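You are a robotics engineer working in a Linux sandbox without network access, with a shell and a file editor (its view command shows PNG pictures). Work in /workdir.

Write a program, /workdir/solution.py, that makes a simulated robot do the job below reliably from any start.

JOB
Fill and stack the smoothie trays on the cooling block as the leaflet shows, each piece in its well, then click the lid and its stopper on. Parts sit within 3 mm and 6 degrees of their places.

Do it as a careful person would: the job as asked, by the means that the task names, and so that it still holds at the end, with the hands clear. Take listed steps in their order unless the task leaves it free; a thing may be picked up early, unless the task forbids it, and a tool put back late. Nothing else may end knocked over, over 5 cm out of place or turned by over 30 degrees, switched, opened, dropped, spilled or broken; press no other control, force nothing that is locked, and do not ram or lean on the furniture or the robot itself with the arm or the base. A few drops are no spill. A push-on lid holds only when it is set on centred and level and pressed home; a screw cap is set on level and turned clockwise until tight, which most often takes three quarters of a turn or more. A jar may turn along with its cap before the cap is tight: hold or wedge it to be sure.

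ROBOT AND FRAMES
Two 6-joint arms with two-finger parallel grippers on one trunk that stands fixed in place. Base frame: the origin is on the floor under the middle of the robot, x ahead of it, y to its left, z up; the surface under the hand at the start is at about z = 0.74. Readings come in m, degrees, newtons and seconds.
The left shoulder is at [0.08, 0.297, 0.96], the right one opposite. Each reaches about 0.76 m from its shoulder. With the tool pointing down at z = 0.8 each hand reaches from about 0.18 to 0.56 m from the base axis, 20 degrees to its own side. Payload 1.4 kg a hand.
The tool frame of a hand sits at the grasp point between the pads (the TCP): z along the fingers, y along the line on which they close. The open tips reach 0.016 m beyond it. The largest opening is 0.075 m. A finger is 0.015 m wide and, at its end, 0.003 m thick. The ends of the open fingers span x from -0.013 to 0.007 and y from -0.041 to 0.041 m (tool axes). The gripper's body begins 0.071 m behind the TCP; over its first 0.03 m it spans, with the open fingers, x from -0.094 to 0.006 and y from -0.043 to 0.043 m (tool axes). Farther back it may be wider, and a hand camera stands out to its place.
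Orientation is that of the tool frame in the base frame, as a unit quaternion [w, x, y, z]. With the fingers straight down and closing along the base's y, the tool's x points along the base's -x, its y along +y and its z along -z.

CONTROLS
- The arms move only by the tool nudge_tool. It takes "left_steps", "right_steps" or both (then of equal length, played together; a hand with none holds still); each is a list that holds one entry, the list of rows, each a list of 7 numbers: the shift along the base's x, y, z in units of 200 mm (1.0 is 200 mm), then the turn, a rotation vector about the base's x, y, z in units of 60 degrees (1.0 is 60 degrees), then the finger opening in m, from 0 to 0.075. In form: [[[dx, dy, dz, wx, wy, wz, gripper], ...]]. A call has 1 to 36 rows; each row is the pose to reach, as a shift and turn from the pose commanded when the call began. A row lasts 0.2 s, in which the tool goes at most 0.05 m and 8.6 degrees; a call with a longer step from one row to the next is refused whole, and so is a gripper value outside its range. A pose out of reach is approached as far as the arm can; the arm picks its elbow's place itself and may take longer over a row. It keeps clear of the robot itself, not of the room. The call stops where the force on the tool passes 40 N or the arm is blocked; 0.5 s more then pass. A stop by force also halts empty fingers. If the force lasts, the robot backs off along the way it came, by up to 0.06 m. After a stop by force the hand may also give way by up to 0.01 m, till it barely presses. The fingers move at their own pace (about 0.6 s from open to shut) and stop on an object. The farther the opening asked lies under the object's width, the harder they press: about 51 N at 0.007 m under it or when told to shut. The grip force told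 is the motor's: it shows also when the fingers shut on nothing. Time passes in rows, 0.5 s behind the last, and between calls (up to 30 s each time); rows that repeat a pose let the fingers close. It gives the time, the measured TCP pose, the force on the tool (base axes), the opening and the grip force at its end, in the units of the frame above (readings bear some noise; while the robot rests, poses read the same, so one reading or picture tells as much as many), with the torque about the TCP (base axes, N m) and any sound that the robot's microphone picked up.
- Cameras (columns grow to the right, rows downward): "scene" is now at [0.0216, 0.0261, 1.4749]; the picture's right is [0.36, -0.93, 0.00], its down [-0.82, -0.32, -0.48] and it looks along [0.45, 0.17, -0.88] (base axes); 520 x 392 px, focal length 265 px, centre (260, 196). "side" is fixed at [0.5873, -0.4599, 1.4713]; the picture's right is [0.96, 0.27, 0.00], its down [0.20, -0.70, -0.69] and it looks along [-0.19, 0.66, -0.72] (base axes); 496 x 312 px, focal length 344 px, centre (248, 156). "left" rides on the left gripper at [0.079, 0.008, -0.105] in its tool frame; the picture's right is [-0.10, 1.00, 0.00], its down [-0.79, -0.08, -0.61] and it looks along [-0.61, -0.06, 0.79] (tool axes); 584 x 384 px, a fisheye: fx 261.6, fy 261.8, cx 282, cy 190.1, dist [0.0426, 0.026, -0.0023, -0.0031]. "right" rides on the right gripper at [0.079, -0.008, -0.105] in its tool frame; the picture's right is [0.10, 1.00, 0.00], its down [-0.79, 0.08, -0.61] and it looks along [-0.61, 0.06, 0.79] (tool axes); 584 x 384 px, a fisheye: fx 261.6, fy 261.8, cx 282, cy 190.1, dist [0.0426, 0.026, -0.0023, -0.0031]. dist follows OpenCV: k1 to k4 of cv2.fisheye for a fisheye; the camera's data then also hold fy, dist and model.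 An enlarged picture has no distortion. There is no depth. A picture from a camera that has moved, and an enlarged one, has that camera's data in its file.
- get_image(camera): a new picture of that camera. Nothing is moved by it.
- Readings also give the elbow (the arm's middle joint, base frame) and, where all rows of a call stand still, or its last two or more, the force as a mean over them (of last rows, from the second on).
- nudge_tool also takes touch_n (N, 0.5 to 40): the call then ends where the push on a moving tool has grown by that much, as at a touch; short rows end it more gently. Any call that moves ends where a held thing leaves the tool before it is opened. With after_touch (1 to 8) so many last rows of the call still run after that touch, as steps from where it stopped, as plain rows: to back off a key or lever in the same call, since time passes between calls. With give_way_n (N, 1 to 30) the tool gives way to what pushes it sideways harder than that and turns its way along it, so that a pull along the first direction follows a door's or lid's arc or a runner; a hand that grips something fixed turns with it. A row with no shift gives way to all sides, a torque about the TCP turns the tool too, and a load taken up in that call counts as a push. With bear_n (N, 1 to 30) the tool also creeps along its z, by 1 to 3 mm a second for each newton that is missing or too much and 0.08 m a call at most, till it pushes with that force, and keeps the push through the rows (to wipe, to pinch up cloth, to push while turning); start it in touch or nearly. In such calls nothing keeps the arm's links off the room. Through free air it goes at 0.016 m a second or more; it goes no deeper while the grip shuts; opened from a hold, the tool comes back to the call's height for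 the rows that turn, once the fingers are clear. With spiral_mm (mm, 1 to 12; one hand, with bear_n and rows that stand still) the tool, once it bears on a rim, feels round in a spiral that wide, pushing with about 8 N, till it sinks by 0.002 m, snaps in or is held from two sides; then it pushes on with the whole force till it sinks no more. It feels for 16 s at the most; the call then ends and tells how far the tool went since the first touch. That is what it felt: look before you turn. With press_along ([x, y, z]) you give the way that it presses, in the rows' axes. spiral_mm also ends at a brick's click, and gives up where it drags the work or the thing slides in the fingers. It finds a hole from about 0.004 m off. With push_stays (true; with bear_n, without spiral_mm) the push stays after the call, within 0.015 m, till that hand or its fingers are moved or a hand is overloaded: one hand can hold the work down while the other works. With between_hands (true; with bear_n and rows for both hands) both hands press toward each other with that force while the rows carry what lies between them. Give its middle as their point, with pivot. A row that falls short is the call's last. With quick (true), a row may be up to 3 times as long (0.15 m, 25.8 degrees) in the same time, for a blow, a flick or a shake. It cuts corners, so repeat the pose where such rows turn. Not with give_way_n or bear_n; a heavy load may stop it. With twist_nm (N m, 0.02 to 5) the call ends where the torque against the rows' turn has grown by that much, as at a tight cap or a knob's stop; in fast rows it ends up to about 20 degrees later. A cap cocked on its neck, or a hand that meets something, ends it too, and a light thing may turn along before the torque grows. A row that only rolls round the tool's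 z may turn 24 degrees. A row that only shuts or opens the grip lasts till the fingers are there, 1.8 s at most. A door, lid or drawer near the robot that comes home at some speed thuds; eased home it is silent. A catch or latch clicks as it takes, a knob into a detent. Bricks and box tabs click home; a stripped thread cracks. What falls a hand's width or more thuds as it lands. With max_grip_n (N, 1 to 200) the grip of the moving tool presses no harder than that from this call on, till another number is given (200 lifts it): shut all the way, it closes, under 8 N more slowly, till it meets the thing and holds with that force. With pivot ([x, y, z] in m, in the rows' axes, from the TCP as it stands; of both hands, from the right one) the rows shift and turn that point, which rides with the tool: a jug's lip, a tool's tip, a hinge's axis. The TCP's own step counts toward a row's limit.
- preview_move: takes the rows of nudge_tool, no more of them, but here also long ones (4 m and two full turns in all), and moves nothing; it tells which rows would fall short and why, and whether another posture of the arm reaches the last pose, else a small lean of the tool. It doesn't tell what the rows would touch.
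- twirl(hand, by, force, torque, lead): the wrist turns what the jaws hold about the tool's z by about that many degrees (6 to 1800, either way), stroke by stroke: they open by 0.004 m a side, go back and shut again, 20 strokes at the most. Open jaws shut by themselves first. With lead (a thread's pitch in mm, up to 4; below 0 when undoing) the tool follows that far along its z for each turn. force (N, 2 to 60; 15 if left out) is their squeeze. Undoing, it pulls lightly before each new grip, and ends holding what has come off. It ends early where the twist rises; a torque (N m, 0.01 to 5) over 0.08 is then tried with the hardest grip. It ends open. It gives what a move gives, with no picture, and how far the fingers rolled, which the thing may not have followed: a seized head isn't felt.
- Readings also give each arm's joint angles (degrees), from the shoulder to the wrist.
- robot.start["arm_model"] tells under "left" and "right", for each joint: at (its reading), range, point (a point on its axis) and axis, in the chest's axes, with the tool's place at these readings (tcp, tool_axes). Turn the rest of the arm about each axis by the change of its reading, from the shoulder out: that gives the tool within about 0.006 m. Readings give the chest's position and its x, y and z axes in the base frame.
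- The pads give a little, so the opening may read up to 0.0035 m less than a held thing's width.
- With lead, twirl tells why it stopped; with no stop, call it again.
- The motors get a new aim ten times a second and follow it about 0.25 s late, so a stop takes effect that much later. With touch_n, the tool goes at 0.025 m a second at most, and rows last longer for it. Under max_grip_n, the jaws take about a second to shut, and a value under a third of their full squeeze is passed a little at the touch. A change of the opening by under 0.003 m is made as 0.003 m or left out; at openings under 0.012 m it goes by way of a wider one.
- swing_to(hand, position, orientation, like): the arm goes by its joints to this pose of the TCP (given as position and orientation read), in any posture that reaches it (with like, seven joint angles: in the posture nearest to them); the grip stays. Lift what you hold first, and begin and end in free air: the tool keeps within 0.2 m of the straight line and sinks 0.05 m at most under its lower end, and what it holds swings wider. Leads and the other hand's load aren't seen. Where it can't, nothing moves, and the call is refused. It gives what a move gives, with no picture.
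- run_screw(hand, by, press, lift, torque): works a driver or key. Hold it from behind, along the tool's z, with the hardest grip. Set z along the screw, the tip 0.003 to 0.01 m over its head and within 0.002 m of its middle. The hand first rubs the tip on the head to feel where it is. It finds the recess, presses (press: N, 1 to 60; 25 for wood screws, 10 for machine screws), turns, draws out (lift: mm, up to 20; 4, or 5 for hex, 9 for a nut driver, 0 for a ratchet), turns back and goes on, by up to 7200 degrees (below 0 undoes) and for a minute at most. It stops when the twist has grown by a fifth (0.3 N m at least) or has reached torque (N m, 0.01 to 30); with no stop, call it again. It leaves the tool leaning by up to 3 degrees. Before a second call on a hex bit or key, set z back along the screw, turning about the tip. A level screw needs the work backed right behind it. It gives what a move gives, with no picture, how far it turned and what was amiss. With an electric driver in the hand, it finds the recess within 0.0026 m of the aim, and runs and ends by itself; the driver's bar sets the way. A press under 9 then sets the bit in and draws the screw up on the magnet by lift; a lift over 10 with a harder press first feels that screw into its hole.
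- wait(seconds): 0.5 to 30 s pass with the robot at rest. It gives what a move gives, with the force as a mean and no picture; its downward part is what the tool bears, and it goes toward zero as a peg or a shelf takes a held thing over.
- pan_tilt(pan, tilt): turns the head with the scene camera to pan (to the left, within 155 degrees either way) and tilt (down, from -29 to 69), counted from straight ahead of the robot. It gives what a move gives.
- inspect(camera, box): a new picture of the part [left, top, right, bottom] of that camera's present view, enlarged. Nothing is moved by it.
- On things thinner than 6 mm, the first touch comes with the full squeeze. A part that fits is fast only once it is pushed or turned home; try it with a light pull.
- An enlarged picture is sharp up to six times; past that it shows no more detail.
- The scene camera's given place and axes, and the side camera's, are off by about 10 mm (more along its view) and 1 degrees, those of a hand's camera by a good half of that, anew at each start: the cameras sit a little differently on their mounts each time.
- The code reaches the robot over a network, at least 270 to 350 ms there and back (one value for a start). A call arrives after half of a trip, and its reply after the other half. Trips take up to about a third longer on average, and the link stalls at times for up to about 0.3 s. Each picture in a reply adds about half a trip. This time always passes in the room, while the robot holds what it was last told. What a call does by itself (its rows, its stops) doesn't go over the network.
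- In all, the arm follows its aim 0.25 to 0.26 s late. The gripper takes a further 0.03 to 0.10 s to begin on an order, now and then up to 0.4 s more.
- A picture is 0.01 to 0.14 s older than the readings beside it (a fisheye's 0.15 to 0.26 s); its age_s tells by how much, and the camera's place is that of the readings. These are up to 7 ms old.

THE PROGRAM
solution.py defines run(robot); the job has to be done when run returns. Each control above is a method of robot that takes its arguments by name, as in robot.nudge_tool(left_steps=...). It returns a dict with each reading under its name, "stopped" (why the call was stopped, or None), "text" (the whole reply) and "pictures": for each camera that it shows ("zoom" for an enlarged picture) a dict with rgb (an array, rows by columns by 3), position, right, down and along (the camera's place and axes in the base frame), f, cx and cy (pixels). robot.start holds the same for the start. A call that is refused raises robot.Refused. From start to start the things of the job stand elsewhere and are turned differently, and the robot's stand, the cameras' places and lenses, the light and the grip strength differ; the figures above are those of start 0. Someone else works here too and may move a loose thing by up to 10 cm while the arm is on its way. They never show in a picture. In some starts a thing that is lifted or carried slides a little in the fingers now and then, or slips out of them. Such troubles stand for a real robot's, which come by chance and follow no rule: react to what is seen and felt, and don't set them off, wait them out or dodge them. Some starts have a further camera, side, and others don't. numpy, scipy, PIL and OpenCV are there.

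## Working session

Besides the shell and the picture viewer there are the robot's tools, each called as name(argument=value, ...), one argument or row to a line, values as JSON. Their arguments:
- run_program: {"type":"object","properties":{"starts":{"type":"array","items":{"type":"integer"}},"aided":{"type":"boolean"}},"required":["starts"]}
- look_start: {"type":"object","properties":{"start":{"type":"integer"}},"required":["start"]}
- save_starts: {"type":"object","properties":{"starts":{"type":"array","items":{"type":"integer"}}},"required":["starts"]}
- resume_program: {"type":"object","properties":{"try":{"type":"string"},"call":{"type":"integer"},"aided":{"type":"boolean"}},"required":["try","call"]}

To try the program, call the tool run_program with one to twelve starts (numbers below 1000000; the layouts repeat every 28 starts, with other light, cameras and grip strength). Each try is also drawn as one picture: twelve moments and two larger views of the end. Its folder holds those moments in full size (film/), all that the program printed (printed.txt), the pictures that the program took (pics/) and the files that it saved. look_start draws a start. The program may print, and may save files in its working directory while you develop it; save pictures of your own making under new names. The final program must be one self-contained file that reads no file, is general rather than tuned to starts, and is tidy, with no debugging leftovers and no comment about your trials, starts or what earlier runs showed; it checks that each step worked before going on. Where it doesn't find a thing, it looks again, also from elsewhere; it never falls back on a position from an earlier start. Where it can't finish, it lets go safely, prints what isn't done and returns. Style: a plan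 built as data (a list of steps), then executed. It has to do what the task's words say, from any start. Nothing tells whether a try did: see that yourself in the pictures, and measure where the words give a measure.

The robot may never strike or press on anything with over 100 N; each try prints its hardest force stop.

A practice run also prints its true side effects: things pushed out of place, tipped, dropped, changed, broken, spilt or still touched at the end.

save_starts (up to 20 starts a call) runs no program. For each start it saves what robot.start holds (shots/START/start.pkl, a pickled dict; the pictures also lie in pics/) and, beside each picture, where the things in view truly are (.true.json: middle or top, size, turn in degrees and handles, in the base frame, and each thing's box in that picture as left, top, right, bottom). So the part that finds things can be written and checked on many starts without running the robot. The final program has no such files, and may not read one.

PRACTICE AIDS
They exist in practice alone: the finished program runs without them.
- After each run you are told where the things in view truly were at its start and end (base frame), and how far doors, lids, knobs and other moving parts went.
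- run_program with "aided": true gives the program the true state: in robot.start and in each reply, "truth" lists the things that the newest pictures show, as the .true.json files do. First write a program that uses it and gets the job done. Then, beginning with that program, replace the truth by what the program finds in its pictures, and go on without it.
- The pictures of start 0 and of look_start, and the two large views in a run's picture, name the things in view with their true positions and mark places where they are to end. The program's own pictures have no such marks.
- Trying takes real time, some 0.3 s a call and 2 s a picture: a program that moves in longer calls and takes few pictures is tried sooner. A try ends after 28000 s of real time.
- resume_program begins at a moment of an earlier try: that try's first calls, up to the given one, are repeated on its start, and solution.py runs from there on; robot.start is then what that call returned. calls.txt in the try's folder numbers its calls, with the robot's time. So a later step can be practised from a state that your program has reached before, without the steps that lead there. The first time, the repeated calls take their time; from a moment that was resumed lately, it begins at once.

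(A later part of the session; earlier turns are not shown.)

```bash
cd /workdir; ls; ls runs | tail -20; wc -l src/*.py; diff -r src src_067 | head -200
```

```text
pics
runs
shots
solution.py
solution_048.py
solution_051.py
solution_059.py
solution_067.py
src
src_046
src_051
src_053
src_055
src_056
src_058
src_067
start0
states.pkl
tools
v
068_start550
069_start404
069_start478
069_start484
069_start550
070_start404
070_start478
070_start484
070_start550
071_start404
071_start478
071_start550
072_start550
073_start550
074_start470
074_start472
074_start473
074_start547
074_start548
074_start550
   110 src/a_base.py
   145 src/b_parts.py
   311 src/c_vision.py
   120 src/d_chain.py
   243 src/e_arm.py
   425 src/f_room.py
   260 src/g_plan.py
   514 src/h_skills.py
    50 src/y_steps.py
  2178 total
diff -r src/b_parts.py src_067/b_parts.py
14c14
< LID_HEIGHT, LID_HOME = 0.007, 0.003
---
> LID_HEIGHT = 0.007
diff -r src/e_arm.py src_067/e_arm.py
206c206
<         for force in (14, 26, 32, 37):
---
>         for force in (8, 14, 20, 26, 32, 37):
diff -r src/f_room.py src_067/f_room.py
163c163
<         self.board, self.block_place, self.overview, self.stack_view = None, None, None, None
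---
>         self.board, self.overview, self.stack_view = None, None, None
355,359c355,356
<     def sits(self, kind, seat, strictness):
<         """Whether a piece of this kind lies flat in its seat on top of the stack; in doubt a closer look decides.
< 
<         With a strictness of 0 it only has to be in place; towards 1 it also needs room to slide as the stack is built.
<         """
---
>     def sits(self, kind, seat, leeway=1.0):
>         """Whether a piece of this kind lies flat in its seat on top of the stack; in doubt a closer look decides."""
362,364c359,360
<             shift, spin = difference(found.pose, seat)
<             return (found.support > (0.38 if strictness else 0.32) and norm(shift) < 0.0023 - 0.0011 * strictness
<                     and (kind in ROUND or abs(spin[2]) < (9 - 3 * strictness) * DEG))
---
>             shift, spin = np.divide(difference(found.pose, seat), leeway)
>             return found.support > 0.38 / leeway and norm(shift) < 0.0021 and (kind in ROUND or abs(spin[2]) < 8 * DEG)
394c390
<             self.block_place, self.block_top = block.place, corner_heights(block.pose).max()
---
>             self.block_top = corner_heights(block.pose).max()
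diff -r src/h_skills.py src_067/h_skills.py
327d326
<         self.misses += 1
365c364
<         """Press the held part down till it clicks."""
---
>         """Press the held part down, and let go of it once it has clicked."""
372,383c371
< 
<     def centre(self):
<         """Draw the clicked lid back over the middle of the block, since nesting pushes the trays to one side of their play."""
<         grasp, room = self.held, self.room
<         lid, goal = moved(room.top.pose, LID_HOME * Z), grasp.arm.tool @ inv(grasp.hold)
<         for _ in range(6):
<             found = fit([room.look(around(lid[:3, 3], 0.125))], SHAPES["lid"], lid, freedom(0.003, 0.1, 1, KNOWN_HEIGHT), 0.005)
<             lid, miss = found.pose, (room.block_place - found.pose[:3, 3]) * [1, 1, 0]
<             if found.support < 0.25 or not 0.0006 < norm(miss) < 0.007:
<                 break
<             goal = moved(goal, 0.8 * miss)
<             self.lower(goal, 0.001, 0.0004, 3)
---
>         self.release()
387,388d374
<         self.centre()
<         self.release()
411,412c397
<                 self.click_home(goal @ grasp.hold)
<                 return self.release()
---
>                 return self.click_home(goal @ grasp.hold)
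448,449c433
<         strictness = 0 if was_done else max(1 - 0.2 * self.misses, 0.2)
<         return was_done if room.covered else room.sits(step.part, seat_of(step, room.top.pose), strictness)
---
>         return was_done if room.covered else room.sits(step.part, seat_of(step, room.top.pose), 1.2 if was_done else 1.0)
```

```bash
cd /workdir; cat src/a_base.py src/b_parts.py src/e_arm.py
```

```text
"""Fill and stack the smoothie trays on the cooling block, then click the lid and its stopper on.

The head camera finds the parts by fitting their shapes to picture edges. Each arm is calibrated
against those parts with its hand camera, and every grasp and placement is aimed and checked by sight.
Poses are 4x4 matrices; lengths are in metres and angles in radians unless a name says otherwise.
"""
from collections import Counter, namedtuple
from contextlib import suppress
from dataclasses import dataclass, field
from itertools import product

import cv2
import numpy as np
from numpy.linalg import inv, norm
from scipy import ndimage
from scipy.optimize import least_squares
from scipy.spatial.transform import Rotation

DEG = np.pi / 180
X, Y, Z = np.eye(3)


class Setback(Exception):
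    """A step did not work out; it may be tried again after a fresh look."""


# ---------------------------------------------------------------- geometry

def rotation(vectors):
    vectors = np.array(vectors, float)
    return Rotation.from_rotvec(vectors.reshape(-1, 3)).as_matrix().reshape(*vectors.shape, 3)


def rotvec(matrix):
    return Rotation.from_matrix(matrix[..., :3, :3]).as_rotvec()


def frame(position=(0, 0, 0), axes=np.eye(3)):
    pose = np.zeros((*np.broadcast_shapes(np.shape(position)[:-1], np.shape(axes)[:-2]), 4, 4))
    pose[..., :3, :3], pose[..., :3, 3], pose[..., 3, 3] = axes, position, 1
    return pose


def turn(axis, angle):
    return frame(axes=rotation(np.multiply.outer(angle, axis)))


def moved(pose, shift=(0, 0, 0), spin=(0, 0, 0)):
    """The pose shifted, and turned about its own origin, in the outer frame's axes."""
    return frame(pose[..., :3, 3] + shift, rotation(spin) @ pose[..., :3, :3])


def difference(target, pose):
    """The shift and spin that take pose to target."""
    return target[..., :3, 3] - pose[..., :3, 3], rotvec(target @ inv(pose))


def transform(pose, points):
    shift = pose[:3, 3] if pose.ndim == 2 else pose[..., None, :3, 3]
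    return np.asarray(points) @ np.swapaxes(pose[..., :3, :3], -1, -2) + shift


def tilt_of(pose):
    return np.arccos(np.clip(np.abs(pose[..., 2, 2]), 0, 1))


def yaw_of(pose):
    return np.arctan2(pose[1, 0], pose[0, 0])


def level(position, yaw=0.0):
    return frame(position, rotation(Z * yaw))


def unit(vectors):
    return vectors / np.maximum(norm(vectors, axis=-1, keepdims=True), 1e-12)


def circle(radius, z, centre=(0, 0), count=24):
    """Points and outward normals of a level circle."""
    angles = np.arange(count) * 2 * np.pi / count
    normals = np.c_[np.cos(angles), np.sin(angles), np.zeros(count)]
    return normals * radius + [*centre, z], normals


def rectangle(half, corner, z, centre=(0, 0), spacing=0.005):
    """Points and outward normals of the straight sides of a level rectangle with rounded corners."""
    points, normals = [], []
    for normal in (X, Y, -X, -Y):
        along = np.cross(Z, normal)
        length = np.abs(along[:2]) @ half - corner
        for step in np.linspace(-length, length, int(2 * length / spacing) + 1):
            points.append(normal * (np.abs(normal[:2]) @ half) + along * step + [*centre, z])
            normals.append(normal)
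    return np.array(points), np.array(normals)


def lathe(profile, count=24):
    return np.vstack([circle(radius, z, count=count)[0] for radius, z in profile])


def box(low, high):
    return np.array(list(product(*zip(low, high))), float)


def tiles(low, high, size=0.04):
    """A box cut into smaller ones, side by side."""
    xs, ys = (np.linspace(low[k], high[k], int((high[k] - low[k]) / size) + 2) for k in (0, 1))
    return [box((xs[i], ys[j], low[2]), (xs[i + 1], ys[j + 1], high[2]))
            for i, j in product(range(len(xs) - 1), range(len(ys) - 1))]

# ---------------------------------------------------------------- the parts

TABLE_Z = 0.74
BOARD_Z = TABLE_Z + 0.010
RIM_HALF = np.array([0.090, 0.0625])
WALL = 0.003
BLOCK_HEIGHT = 0.030
TRAY_HEIGHT = 0.036
TRAY_PITCH = 0.031
WELL_RIDGE_Z, WELL_FLOOR_Z = -0.0253, -0.0286
WELLS = {"middle": (0, 0), "round 1": (-0.052, 0.027), "round 2": (0.052, -0.027),
         "long 1": (0.050, 0.029), "long 2": (-0.050, -0.029)}
LID_HEIGHT, LID_HOME = 0.007, 0.003
KNOB_RADIUS, KNOB_HEIGHT, HOLE_RADIUS = 0.019, 0.014, 0.0062

# Each material lies along a streak in (log R/G, log G/B), counted from the table's colour: end, end, width.
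COLOURS = {
    "grey": ((-0.01, 0.01), (0.08, -0.06), 0.05),
    "wood": ((0.16, 0.22), (0.29, 0.48), 0.035),
    "banana": ((0.08, 0.17), (0.14, 0.42), 0.04),
    "nut": ((0.27, 0.22), (0.42, 0.41), 0.04),
    "apricot": ((0.56, 0.48), (0.68, 1.08), 0.08),
    "date": ((0.22, 0.0), (0.46, 0.12), 0.055),
    "pink": ((0.30, -0.13), (0.75, -0.24), 0.08),
    "yellow": ((0.22, 0.72), (0.33, 1.85), 0.08),
    "green": ((-0.20, 0.20), (-0.67, 0.66), 0.09),
    "blue": ((-0.20, -0.33), (-0.80, -0.62), 0.12),
}


@dataclass(eq=False)
class Shape:
    """A part's look: convex solids seen by their outline, and level edges that are bright on their inner side."""
    colour: str
    radius: float
    solids: list = field(default_factory=list)
    edges: list = field(default_factory=list)
    roughness: float = 0.00018

    @property
    def middle(self):
        corners = np.vstack(self.solids)
        return (corners.min(0) + corners.max(0)) / 2


def inward(edge):
    return edge[0], -edge[1]


def rim_edges():
    return [rectangle(RIM_HALF, 0.008, 0), inward(rectangle(RIM_HALF - WALL, 0.006, 0))]


def well_edges():
    edges = []
    for name, centre in WELLS.items():
        if name.startswith("long"):
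            edges += [rectangle((0.0240, 0.0140), 0.006, WELL_RIDGE_Z, centre, 0.007),
                      inward(rectangle((0.0218, 0.0118), 0.004, WELL_RIDGE_Z, centre, 0.007))]
        else:
            edges += [circle(0.0194, WELL_RIDGE_Z, centre, 16), inward(circle(0.0172, WELL_RIDGE_Z, centre, 16))]
    return edges


def mirrored(profile):
    return profile + [(radius, -z) for radius, z in profile if z]


OBLONG = np.array([(x, size * side * y, size * z) for side in (1, -1)
                   for size, x in mirrored([(1, 0), (0.96, 0.006), (0.82, 0.0146), (0.39, 0.020)])
                   for y, z in mirrored([(0.010, 0.0005), (0.0072, 0.0055), (0.003, 0.008)])])
SHAPES = {
    "block": Shape("blue", 0.11, edges=rim_edges()),
    "yellow tray": Shape("yellow", 0.11, edges=rim_edges() + well_edges()),
    "green tray": Shape("green", 0.11, edges=rim_edges() + well_edges()),
    "pink tray": Shape("pink", 0.11, edges=rim_edges() + well_edges()),
    "lid": Shape("grey", 0.11, edges=[rectangle(RIM_HALF, 0.008, 0, spacing=0.003), circle(KNOB_RADIUS, KNOB_HEIGHT - 0.001),
                                      inward(circle(HOLE_RADIUS, KNOB_HEIGHT - 0.0008))]),
    "banana": Shape("banana", 0.018, [lathe(mirrored([(0.0149, 0.0077), (0.0132, 0.010)]))],
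                    [circle(0.0148, 0.0077, count=40), circle(0.0132, 0.010, count=60)], 0.0004),
    "apricot": Shape("apricot", 0.017, [lathe(mirrored([(0.015, 0.001), (0.0143, 0.0038), (0.0108, 0.008)]))], [], 0.0003),
    "date": Shape("date", 0.021, [OBLONG * [1, 0.955, 1]], [], 0.0003),
    "nut": Shape("nut", 0.021, [OBLONG * 1.005], [], 0.0003),
    "stopper": Shape("blue", 0.016, [lathe([(0.011, 0), (0.011, 0.00325), (0.00725, 0.0053)]),
                                     lathe([(0.00725, 0.003), (0.0069, 0.0153), (0.0061, 0.016)]),
                                     lathe([(0.0046, -0.0053), (0.0059, -0.0041), (0.0059, 0.001)])]),
}
KNOB_RINGS = [circle(radius, z, count=60) for radius, z in ((KNOB_RADIUS, -KNOB_HEIGHT), (KNOB_RADIUS, -0.0014), (0.0176, 0), (0.0073, 0))]
KNOB = Shape("grey", KNOB_RADIUS, edges=KNOB_RINGS + [inward(ring) for ring in KNOB_RINGS], roughness=0.00012)
TRAYS = ("yellow tray", "green tray", "pink tray")
PIECES = ("banana", "apricot", "date", "nut")
SMALL = (*PIECES, "stopper")
LONG = ("date", "nut")
ROUND = ("banana", "apricot", "stopper")
TOPPLED = 48 * DEG
TOPPLED_REST = {"banana": [79], "apricot": [75], "date": [64], "nut": [64], "stopper": [40, 109]}


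def tray_body(height, floor_z):
    (long, short), body = RIM_HALF, tiles((*-RIM_HALF, -height), (*RIM_HALF, floor_z))
    walls = tiles((-long, short - WALL, floor_z), (long, short, 0)) + tiles((long - WALL, -short, floor_z), (long, short, 0))
    return body + walls + [wall * [-1, -1, 1] for wall in walls]


# The room that each part takes up, as convex solids.
BODIES = {
    **{kind: SHAPES[kind].solids for kind in PIECES},
    "stopper": SHAPES["stopper"].solids + [lathe([(0.005, -0.0063), (0.006, 0)])],
    **{kind: tray_body(TRAY_HEIGHT, WELL_FLOOR_Z) for kind in TRAYS},
    "block": tray_body(BLOCK_HEIGHT, -0.0055),
    "lid": tiles((*-RIM_HALF, -LID_HEIGHT), (*RIM_HALF, 0)) + [lathe([(KNOB_RADIUS, 0), (KNOB_RADIUS, KNOB_HEIGHT)])],
    "holder": [lathe([(0.011, -0.004), (0.011, 0.004)])],
}

# Cross-sections of a finger in the tool frame: z, least x, greatest x, inner and outer face beyond the pad.
FINGER = np.array([(0.016, -0.0054, 0.0060, 0.0, 0.00275), (-0.0118, -0.0298, 0.0065, 0.00016, 0.0074),
                   (-0.044, -0.058, 0.0070, 0.00036, 0.0204), (-0.058, -0.092, 0.0070, 0.0004, 0.027)])
TIPS = np.array([0, 0, 0.016])
WIDEST = 0.075
PALM = box((-0.094, -0.047, -0.087), (0.007, 0.047, -0.054))
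HAND_CAMERA = lathe([(0.0, -0.092), (0.021, -0.098), (0.026, -0.115)], 8) + 0.079 * X


def finger_solids(gap, sections=FINGER):
    rings = [[(x, gap / 2 + y, z) for x in (low, high) for y in faces] for z, low, high, *faces in sections]
    return [np.vstack(pair) * [1, side, 1] for pair in zip(rings, rings[1:]) for side in (1, -1)]


# ---------------------------------------------------------------- the surroundings

BOARD_HALF = np.array([0.164, 0.144])
TRAY_BOARD_HALF, TRAY_BOARD_OFFSET = np.array([0.166, 0.187]), (-0.006, 0.568, 0)
BOARD_TO_TABLE_EDGE = 0.040
TABLE_FRONT = np.array(list(product(np.arange(0.3, 0.55, 0.01), np.arange(-0.45, 0.8, 0.01), [TABLE_Z])))
USUAL_TOP = {"block": TABLE_Z + BLOCK_HEIGHT, "lid": BOARD_Z + LID_HEIGHT, **dict.fromkeys(TRAYS, BOARD_Z + TRAY_HEIGHT)}
FLOOR_Z = {"block": -0.0055, **dict.fromkeys(TRAYS, WELL_FLOOR_Z), "lid": 0.0}
RISE = {"block": 0.0, **dict.fromkeys(TRAYS, TRAY_PITCH), "lid": 0.004}
FOOT = {**dict.fromkeys(TRAYS, 0.005), "lid": 0.003, "stopper": 0.0053}
HEAD_POSES = [(18, 58), (-25, 55), (50, 55)]

# The plate that carries the arms, and the leaflet that leans back behind the board (from the board's middle).
PLATE_EDGE, PLATE_TOP = 0.16, 0.87
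PLATE = box((-0.2, -0.42, TABLE_Z), (PLATE_EDGE, 0.42, PLATE_TOP))
LEAFLET = [box((0.185 + 0.54 * z, 0.05, z), (0.2 + 0.54 * z, 0.49, z + 0.02)) for z in np.arange(0, 0.3, 0.02)]

# ---------------------------------------------------------------- cameras and arms

NO_GRIP, LIGHT_GRIP, UNLIMITED = 0.35, 1.4, 200
LEAST_STROKE = 0.003


class Camera:
    """Takes enlarged pictures of given places."""

    def __init__(self, robot, name):
        self.robot, self.name, self.lens = robot, name, robot.start["pictures"][name]
        self.fisheye, self.cast = self.lens.get("model") == "fisheye", np.array([-0.055, 0.04])

    def pixels(self, local):
        lens, off_axis = self.lens, norm(local[:, :2], axis=1, keepdims=True) + 1e-9
        angle = np.arctan2(off_axis, local[:, 2:]).clip(0, 1.4)
        if self.fisheye:
            radius = angle * (1 + sum(k * angle ** (2 * n + 2) for n, k in enumerate(lens["dist"])))
        else:
            radius = np.tan(angle)
        return local[:, :2] / off_axis * radius * lens["f"] + [lens["cx"], lens["cy"]]

    def enlarge(self, pose, window):
        return View(self.robot.inspect(camera=self.name, box=[int(v) for v in window])["pictures"]["zoom"], pose, self.cast)

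    def look(self, pose, points):
        """A picture that shows some points; of a fisheye's field only the middle enlarges well."""
        size = np.array(self.lens["rgb"].shape[1::-1])
        span = np.minimum(size, size.min() - 8) if self.fisheye else size
        low, high = (size - span) / 2, (size + span) / 2
        pixels = self.pixels(transform(inv(pose), points)).clip(low, high)
        half = np.clip((np.ptp(pixels, axis=0) / span).max(), size[0] / span[0] / 6, 1) * span / 2
        middle = np.clip((pixels.min(0) + pixels.max(0)) / 2, low + half, high - half)
        return self.enlarge(pose, [*(middle - half), *(middle + half)])


class Arm:
    """One arm: moves in joint space against the joints' friction, and knows where its hand and camera are."""

    DROOP = np.array([0, -0.18, -0.12, 0, 0, 0]) * DEG
    BACKLASH = np.array([0.18, 0.09, 0, 0, 0.08, 0.05]) * DEG
    STIFFNESS = np.array([80, 80, 80, 10, 10, 10])
    PARKED = {"left": np.array([110, 5, 100, 75, 0, 0]) * DEG, "right": np.array([-100, 5, 100, 75, 0, 0]) * DEG}

    def __init__(self, robot, side):
        self.robot, self.side, self.camera = robot, side, Camera(robot, side)
        self.links, self.clicked = np.zeros(6), False
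        self.read(robot.start)
        self.aim, self.anchored, self.opening, self.shut_from = self.motors, False, WIDEST, None
        self.calibration = Calibration(ARM_BASES[side], inv(self.reading) @ camera_pose(self.camera.lens))

    def read(self, reply):
        w, *xyz = reply[f"{self.side}_orientation"]
        self.reading = frame(reply[f"{self.side}_position"], Rotation.from_quat([*xyz, w]).as_matrix())
        angles = self.angles = list(reply[f"{self.side}_joint angles"])
        mirror = 1 if self.side == "left" else -1
        self.motors = np.array([-mirror * angles[0], angles[1], angles[3], angles[4],
                                mirror * (angles[5] - 90), -mirror * angles[6]]) * DEG
        self.links = np.clip(self.links, self.motors - self.BACKLASH, self.motors + self.BACKLASH)
        self.gap, self.grip_force = reply[f"{self.side}_finger_gap"], reply[f"{self.side}_finger_force"]
        self.clicked |= any(sound in str(reply.get("heard")) for sound in ("snap", "click"))
        return reply

    @staticmethod
    def friction(joints):
        """How far each joint's aim has to lead it; the shoulder's share grows with its load."""
        load = np.sin(joints[..., SHOULDER, None]).clip(0) * (np.arange(6) == SHOULDER)
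        return (np.array([0.34, 0.75, 0.80, 0.73, 0.72, 0.69]) + 1.0 * load) * DEG

    @property
    def tool(self):
        return self.calibration.tool(self.links)

    def look(self, points):
        view = self.camera.look(self.calibration.camera(self.links), points)
        fingers = view.cover(finger_solids(self.gap) + [PALM], self.tool)
        view.hidden = ndimage.binary_dilation(fingers, iterations=int(0.0008 * view.scale(self.tool[:3, 3])) + 2)
        return view

    def find_mount(self):
        """Find where the camera sits on the hand from the outline of the fingers."""
        view = self.camera.enlarge(self.calibration.mount, (182, 90, 382, 290))
        fingers = Shape("dark", 0.05, finger_solids(self.gap, FINGER[:3]), roughness=0.00025)
        starts = frame(np.vstack([0 * X, 0.008 * np.eye(3), -0.008 * np.eye(3)]))
        found = max((fit([view], fingers, start, freedom(0.008, 0.6, 0.6), 0.016) for start in starts), key=support_of)
        self.calibration.mount = inv(found.pose) @ self.calibration.mount

    def anchor(self):
        """Command the present pose outright, so that the commanded pose is known again."""
        pose = frame(ARM_BASES[self.side]) @ forward(self.motors)
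        x, y, z, w = Rotation.from_matrix(pose[:3, :3]).as_quat().tolist()
        reply = self.robot.swing_to(hand=self.side, position=pose[:3, 3].tolist(), orientation=[w, x, y, z], like=self.angles)
        self.aim, self.anchored = self.motors, not reply["stopped"]
        self.read(reply)

    def back_off(self):
        """After a stop, lift the hand off whatever it met and anchor it anew."""
        homeward = unit((ARM_BASES[self.side] - self.reading[:3, 3]) * [1, 1, 0])
        for shift in (0.025 * Z, 0.025 * (Z + homeward), 0.025 * (Z - homeward)):
            if not self.anchored:
                self.nudge(np.outer([0.3, 0.7, 1, 1], shift), np.zeros((4, 3)))
                with suppress(self.robot.Refused):
                    self.anchor()

    def nudge(self, shifts, spins, **options):
        rows = np.c_[np.divide(shifts, 0.2), np.divide(spins, 60 * DEG), [self.opening] * len(shifts)]
        return self.read(self.robot.nudge_tool(**{f"{self.side}_steps": [rows.tolist()]}, **options))

    def send(self, aims, hold=4, **options):
        """Command a run of joint aims, split into rows of allowed length, and let the arm come to rest."""
        rows = [self.aim]
        for aim in np.clip(aims, LOWEST - SPARE, HIGHEST + SPARE):
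            shift, spin = difference(forward(aim), forward(rows[-1]))
            rows += list(np.linspace(rows[-1], aim, int(max(norm(shift) / 0.048, norm(spin) / (8.3 * DEG))) + 2)[1:])
        rows = np.array(rows[1:] + rows[-1:] * hold)
        for first in range(0, len(rows), 36):
            batch = rows[first:first + 36]
            reply = self.nudge(*difference(forward(batch), forward(self.aim)), **options)
            self.aim = batch[-1]
            if reply["stopped"] or "out of reach" in reply["text"]:
                self.anchored = False
                raise Setback(f"the {self.side} arm did not get there: {reply['stopped'] or 'out of reach'}")
        return reply

    def rest(self, hold=1, **options):
        """Aim every joint at where it stands, so that it neither pushes nor creeps."""
        return self.send([self.motors + self.DROOP if self.anchored else self.aim], hold, **options)

    def follow(self, path, **options):
        """Run through joint waypoints, each joint led by its friction and the slower wrist joints a row ahead."""
        path = np.vstack([self.motors, path])
        ahead = np.vstack([path[1:], path[-1]])
        heading = ahead - np.vstack([path[0], path[:-1]])
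        aims = np.hstack([path[:, :WRIST], ahead[:, WRIST:]])
        lead = self.friction(path) * np.tanh(heading / (0.03 * DEG))
        lead[:2, SHOULDER] *= 1.3
        return self.send(aims + self.DROOP + lead, **options)

    def without_shoulder(self, joints, target, point, radius=0.02):
        """Joint angles that bring a point of the tool to its target while the jerky shoulder stays, if it can."""
        joints, free = joints.copy(), np.arange(6) != SHOULDER
        for _ in range(3):
            poses = self.calibration.tool(joints + 1e-5 * np.eye(7, 6, -1))
            errors = np.hstack(difference(poses @ frame(point), target @ frame(point))) * [1, 1, 1, 0.025, 0.025, radius]
            joints[free] -= np.linalg.lstsq((errors[1:] - errors[0])[free].T / 1e-5, errors[0], rcond=None)[0]
        if (joints != joints.clip(LOWEST - SPARE, HIGHEST + SPARE))[[ELBOW, WRIST]].any():
            joints = self.calibration.joints(target)
        return joints.clip(LOWEST - SPARE + DEG, HIGHEST + SPARE - DEG)

    def settle(self, target, point, tolerance, rounds, radius=0.02):
        """Creep, joint by joint, until a point of the tool is within tolerance of its target. Returns the miss."""
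        lead = self.friction(self.motors)
        for attempt in range(rounds + 1):
            wanted = self.without_shoulder(self.links, target, point, radius)
            poses = self.calibration.tool(np.vstack([self.links + np.diag(wanted - self.links), wanted]))
            errors = np.hstack(difference(poses @ frame(point), self.tool @ frame(point)))
            *misses, miss = norm(errors * [1, 1, 0.6, 0.02, 0.02, radius], axis=1)
            if miss < tolerance or attempt == rounds:
                return miss
            way = np.sign(wanted - self.links) * (np.array(misses) >= min(0.55 * tolerance, max(misses)))
            goal = np.where(way, wanted + way * self.BACKLASH, self.motors)
            shares = np.linspace(0, 1, int(miss / 0.0015) + 2)[1:, None]
            shares = np.where(np.arange(6) < WRIST, shares, np.minimum(shares + shares[0], 1))
            self.send(self.motors + shares * (goal - self.motors) + way * lead + self.DROOP)
            lead = np.clip(lead + 0.35 * way * (goal - self.motors), 0, 3 * self.friction(goal))

    def glide(self, path, pace, **options):
        """Follow a fine path at the given metres per row, starting and ending gently."""
        path = np.vstack([self.motors, path])
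        shifts, spins = difference(forward(path[1:]), forward(path[:-1]))
        rows = np.r_[0, np.cumsum(np.maximum(norm(shifts, axis=1) / pace, norm(spins, axis=1) / (7 * DEG)) + 1e-9)]
        count = int(rows[-1] + 2.5)
        speeds = np.minimum(np.minimum(np.arange(count), np.arange(count)[::-1]) * 0.4 + 0.3, 1)
        marks = np.cumsum(speeds) / speeds.sum() * rows[-1]
        return self.follow(np.transpose([np.interp(marks, rows, angles) for angles in path.T]), **options)

    def rise(self, height):
        """Lift the fingertips straight up by a little."""
        self.glide([self.without_shoulder(self.motors, moved(self.tool, height * Z), TIPS)], 0.004, hold=1)

    def poise(self, target, point, height):
        """Go to a height over the target, with the shoulder already where the target needs it."""
        joints = self.without_shoulder(self.calibration.joints(target), moved(target, height * Z), point)
        self.glide([joints], 0.007)

    def drift(self, point, depth):
        """How far a point of the tool goes sideways as the shoulder alone lets it down by some depth."""
        way = transform(forward(self.motors + 1e-5 * np.eye(6)[SHOULDER]), point) - transform(forward(self.motors), point)
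        return way * [1, 1, 0] * depth / -way[2]

    def dip(self):
        """Sink by about a centimetre on the shoulder's arc, which keeps the hand's aim better than a straight path."""
        start = self.motors + self.DROOP + self.friction(self.motors) * np.eye(6)[SHOULDER]
        self.send(np.linspace(start, start + 2 * DEG * np.eye(6)[SHOULDER], 7), hold=2)

    def push(self, joints, point, force):
        """Aim past some joint angles by as much as the soft joints yield to a force through a point of the tool."""
        places = (forward(joints + 1e-5 * np.eye(7, 6, -1)) @ frame(point))[:, :3, 3]
        torques = (places[1:] - places[0]) / 1e-5 @ force
        self.send(np.linspace(self.aim, joints + self.DROOP + torques / self.STIFFNESS, 6)[1:], hold=3)

    def press(self, target, point):
        """Push straight down at the target, harder and harder, till something clicks; then ease off."""
        joints = self.calibration.joints(target)
        for force in (14, 26, 32, 37):
            if not self.clicked:
                self.push(joints, point, -force * Z)
        self.push(joints, point, 0 * Z)

    def set_fingers(self, opening, force=UNLIMITED):
        self.opening = opening
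        self.send([self.aim], hold=2 if opening else 9, max_grip_n=force)

    def open(self, opening):
        self.opening, self.shut_from = opening, None
        self.rest(hold=3, max_grip_n=UNLIMITED)

    def shut(self, force, width):
        """Shut the fingers with some force or, without one, as gently as soft food of that width needs."""
        self.shut_from = self.opening
        self.rest()
        if force:
            self.set_fingers(0.0, force)
        else:
            self.pinch(width - 0.001)

    def pinch(self, gap):
        """Close to a gap by the fingers' least stroke, and to ever smaller ones till they press.

        Less than that stroke is asked for, so that no way is left over which would set off another, crushing one.
        """
        for attempt in range(8):
            if attempt:
                self.set_fingers(gap + LEAST_STROKE + 0.005)
            self.set_fingers(gap + LEAST_STROKE)
            start = self.gap
            for share in (0.67, 0.8, 0.93):
                if start - self.gap < 0.001:
                    self.set_fingers(start - share * LEAST_STROKE)
            if self.grip_force > LIGHT_GRIP:
                break
            gap -= 0.0006 if self.grip_force > NO_GRIP else 0.001
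```

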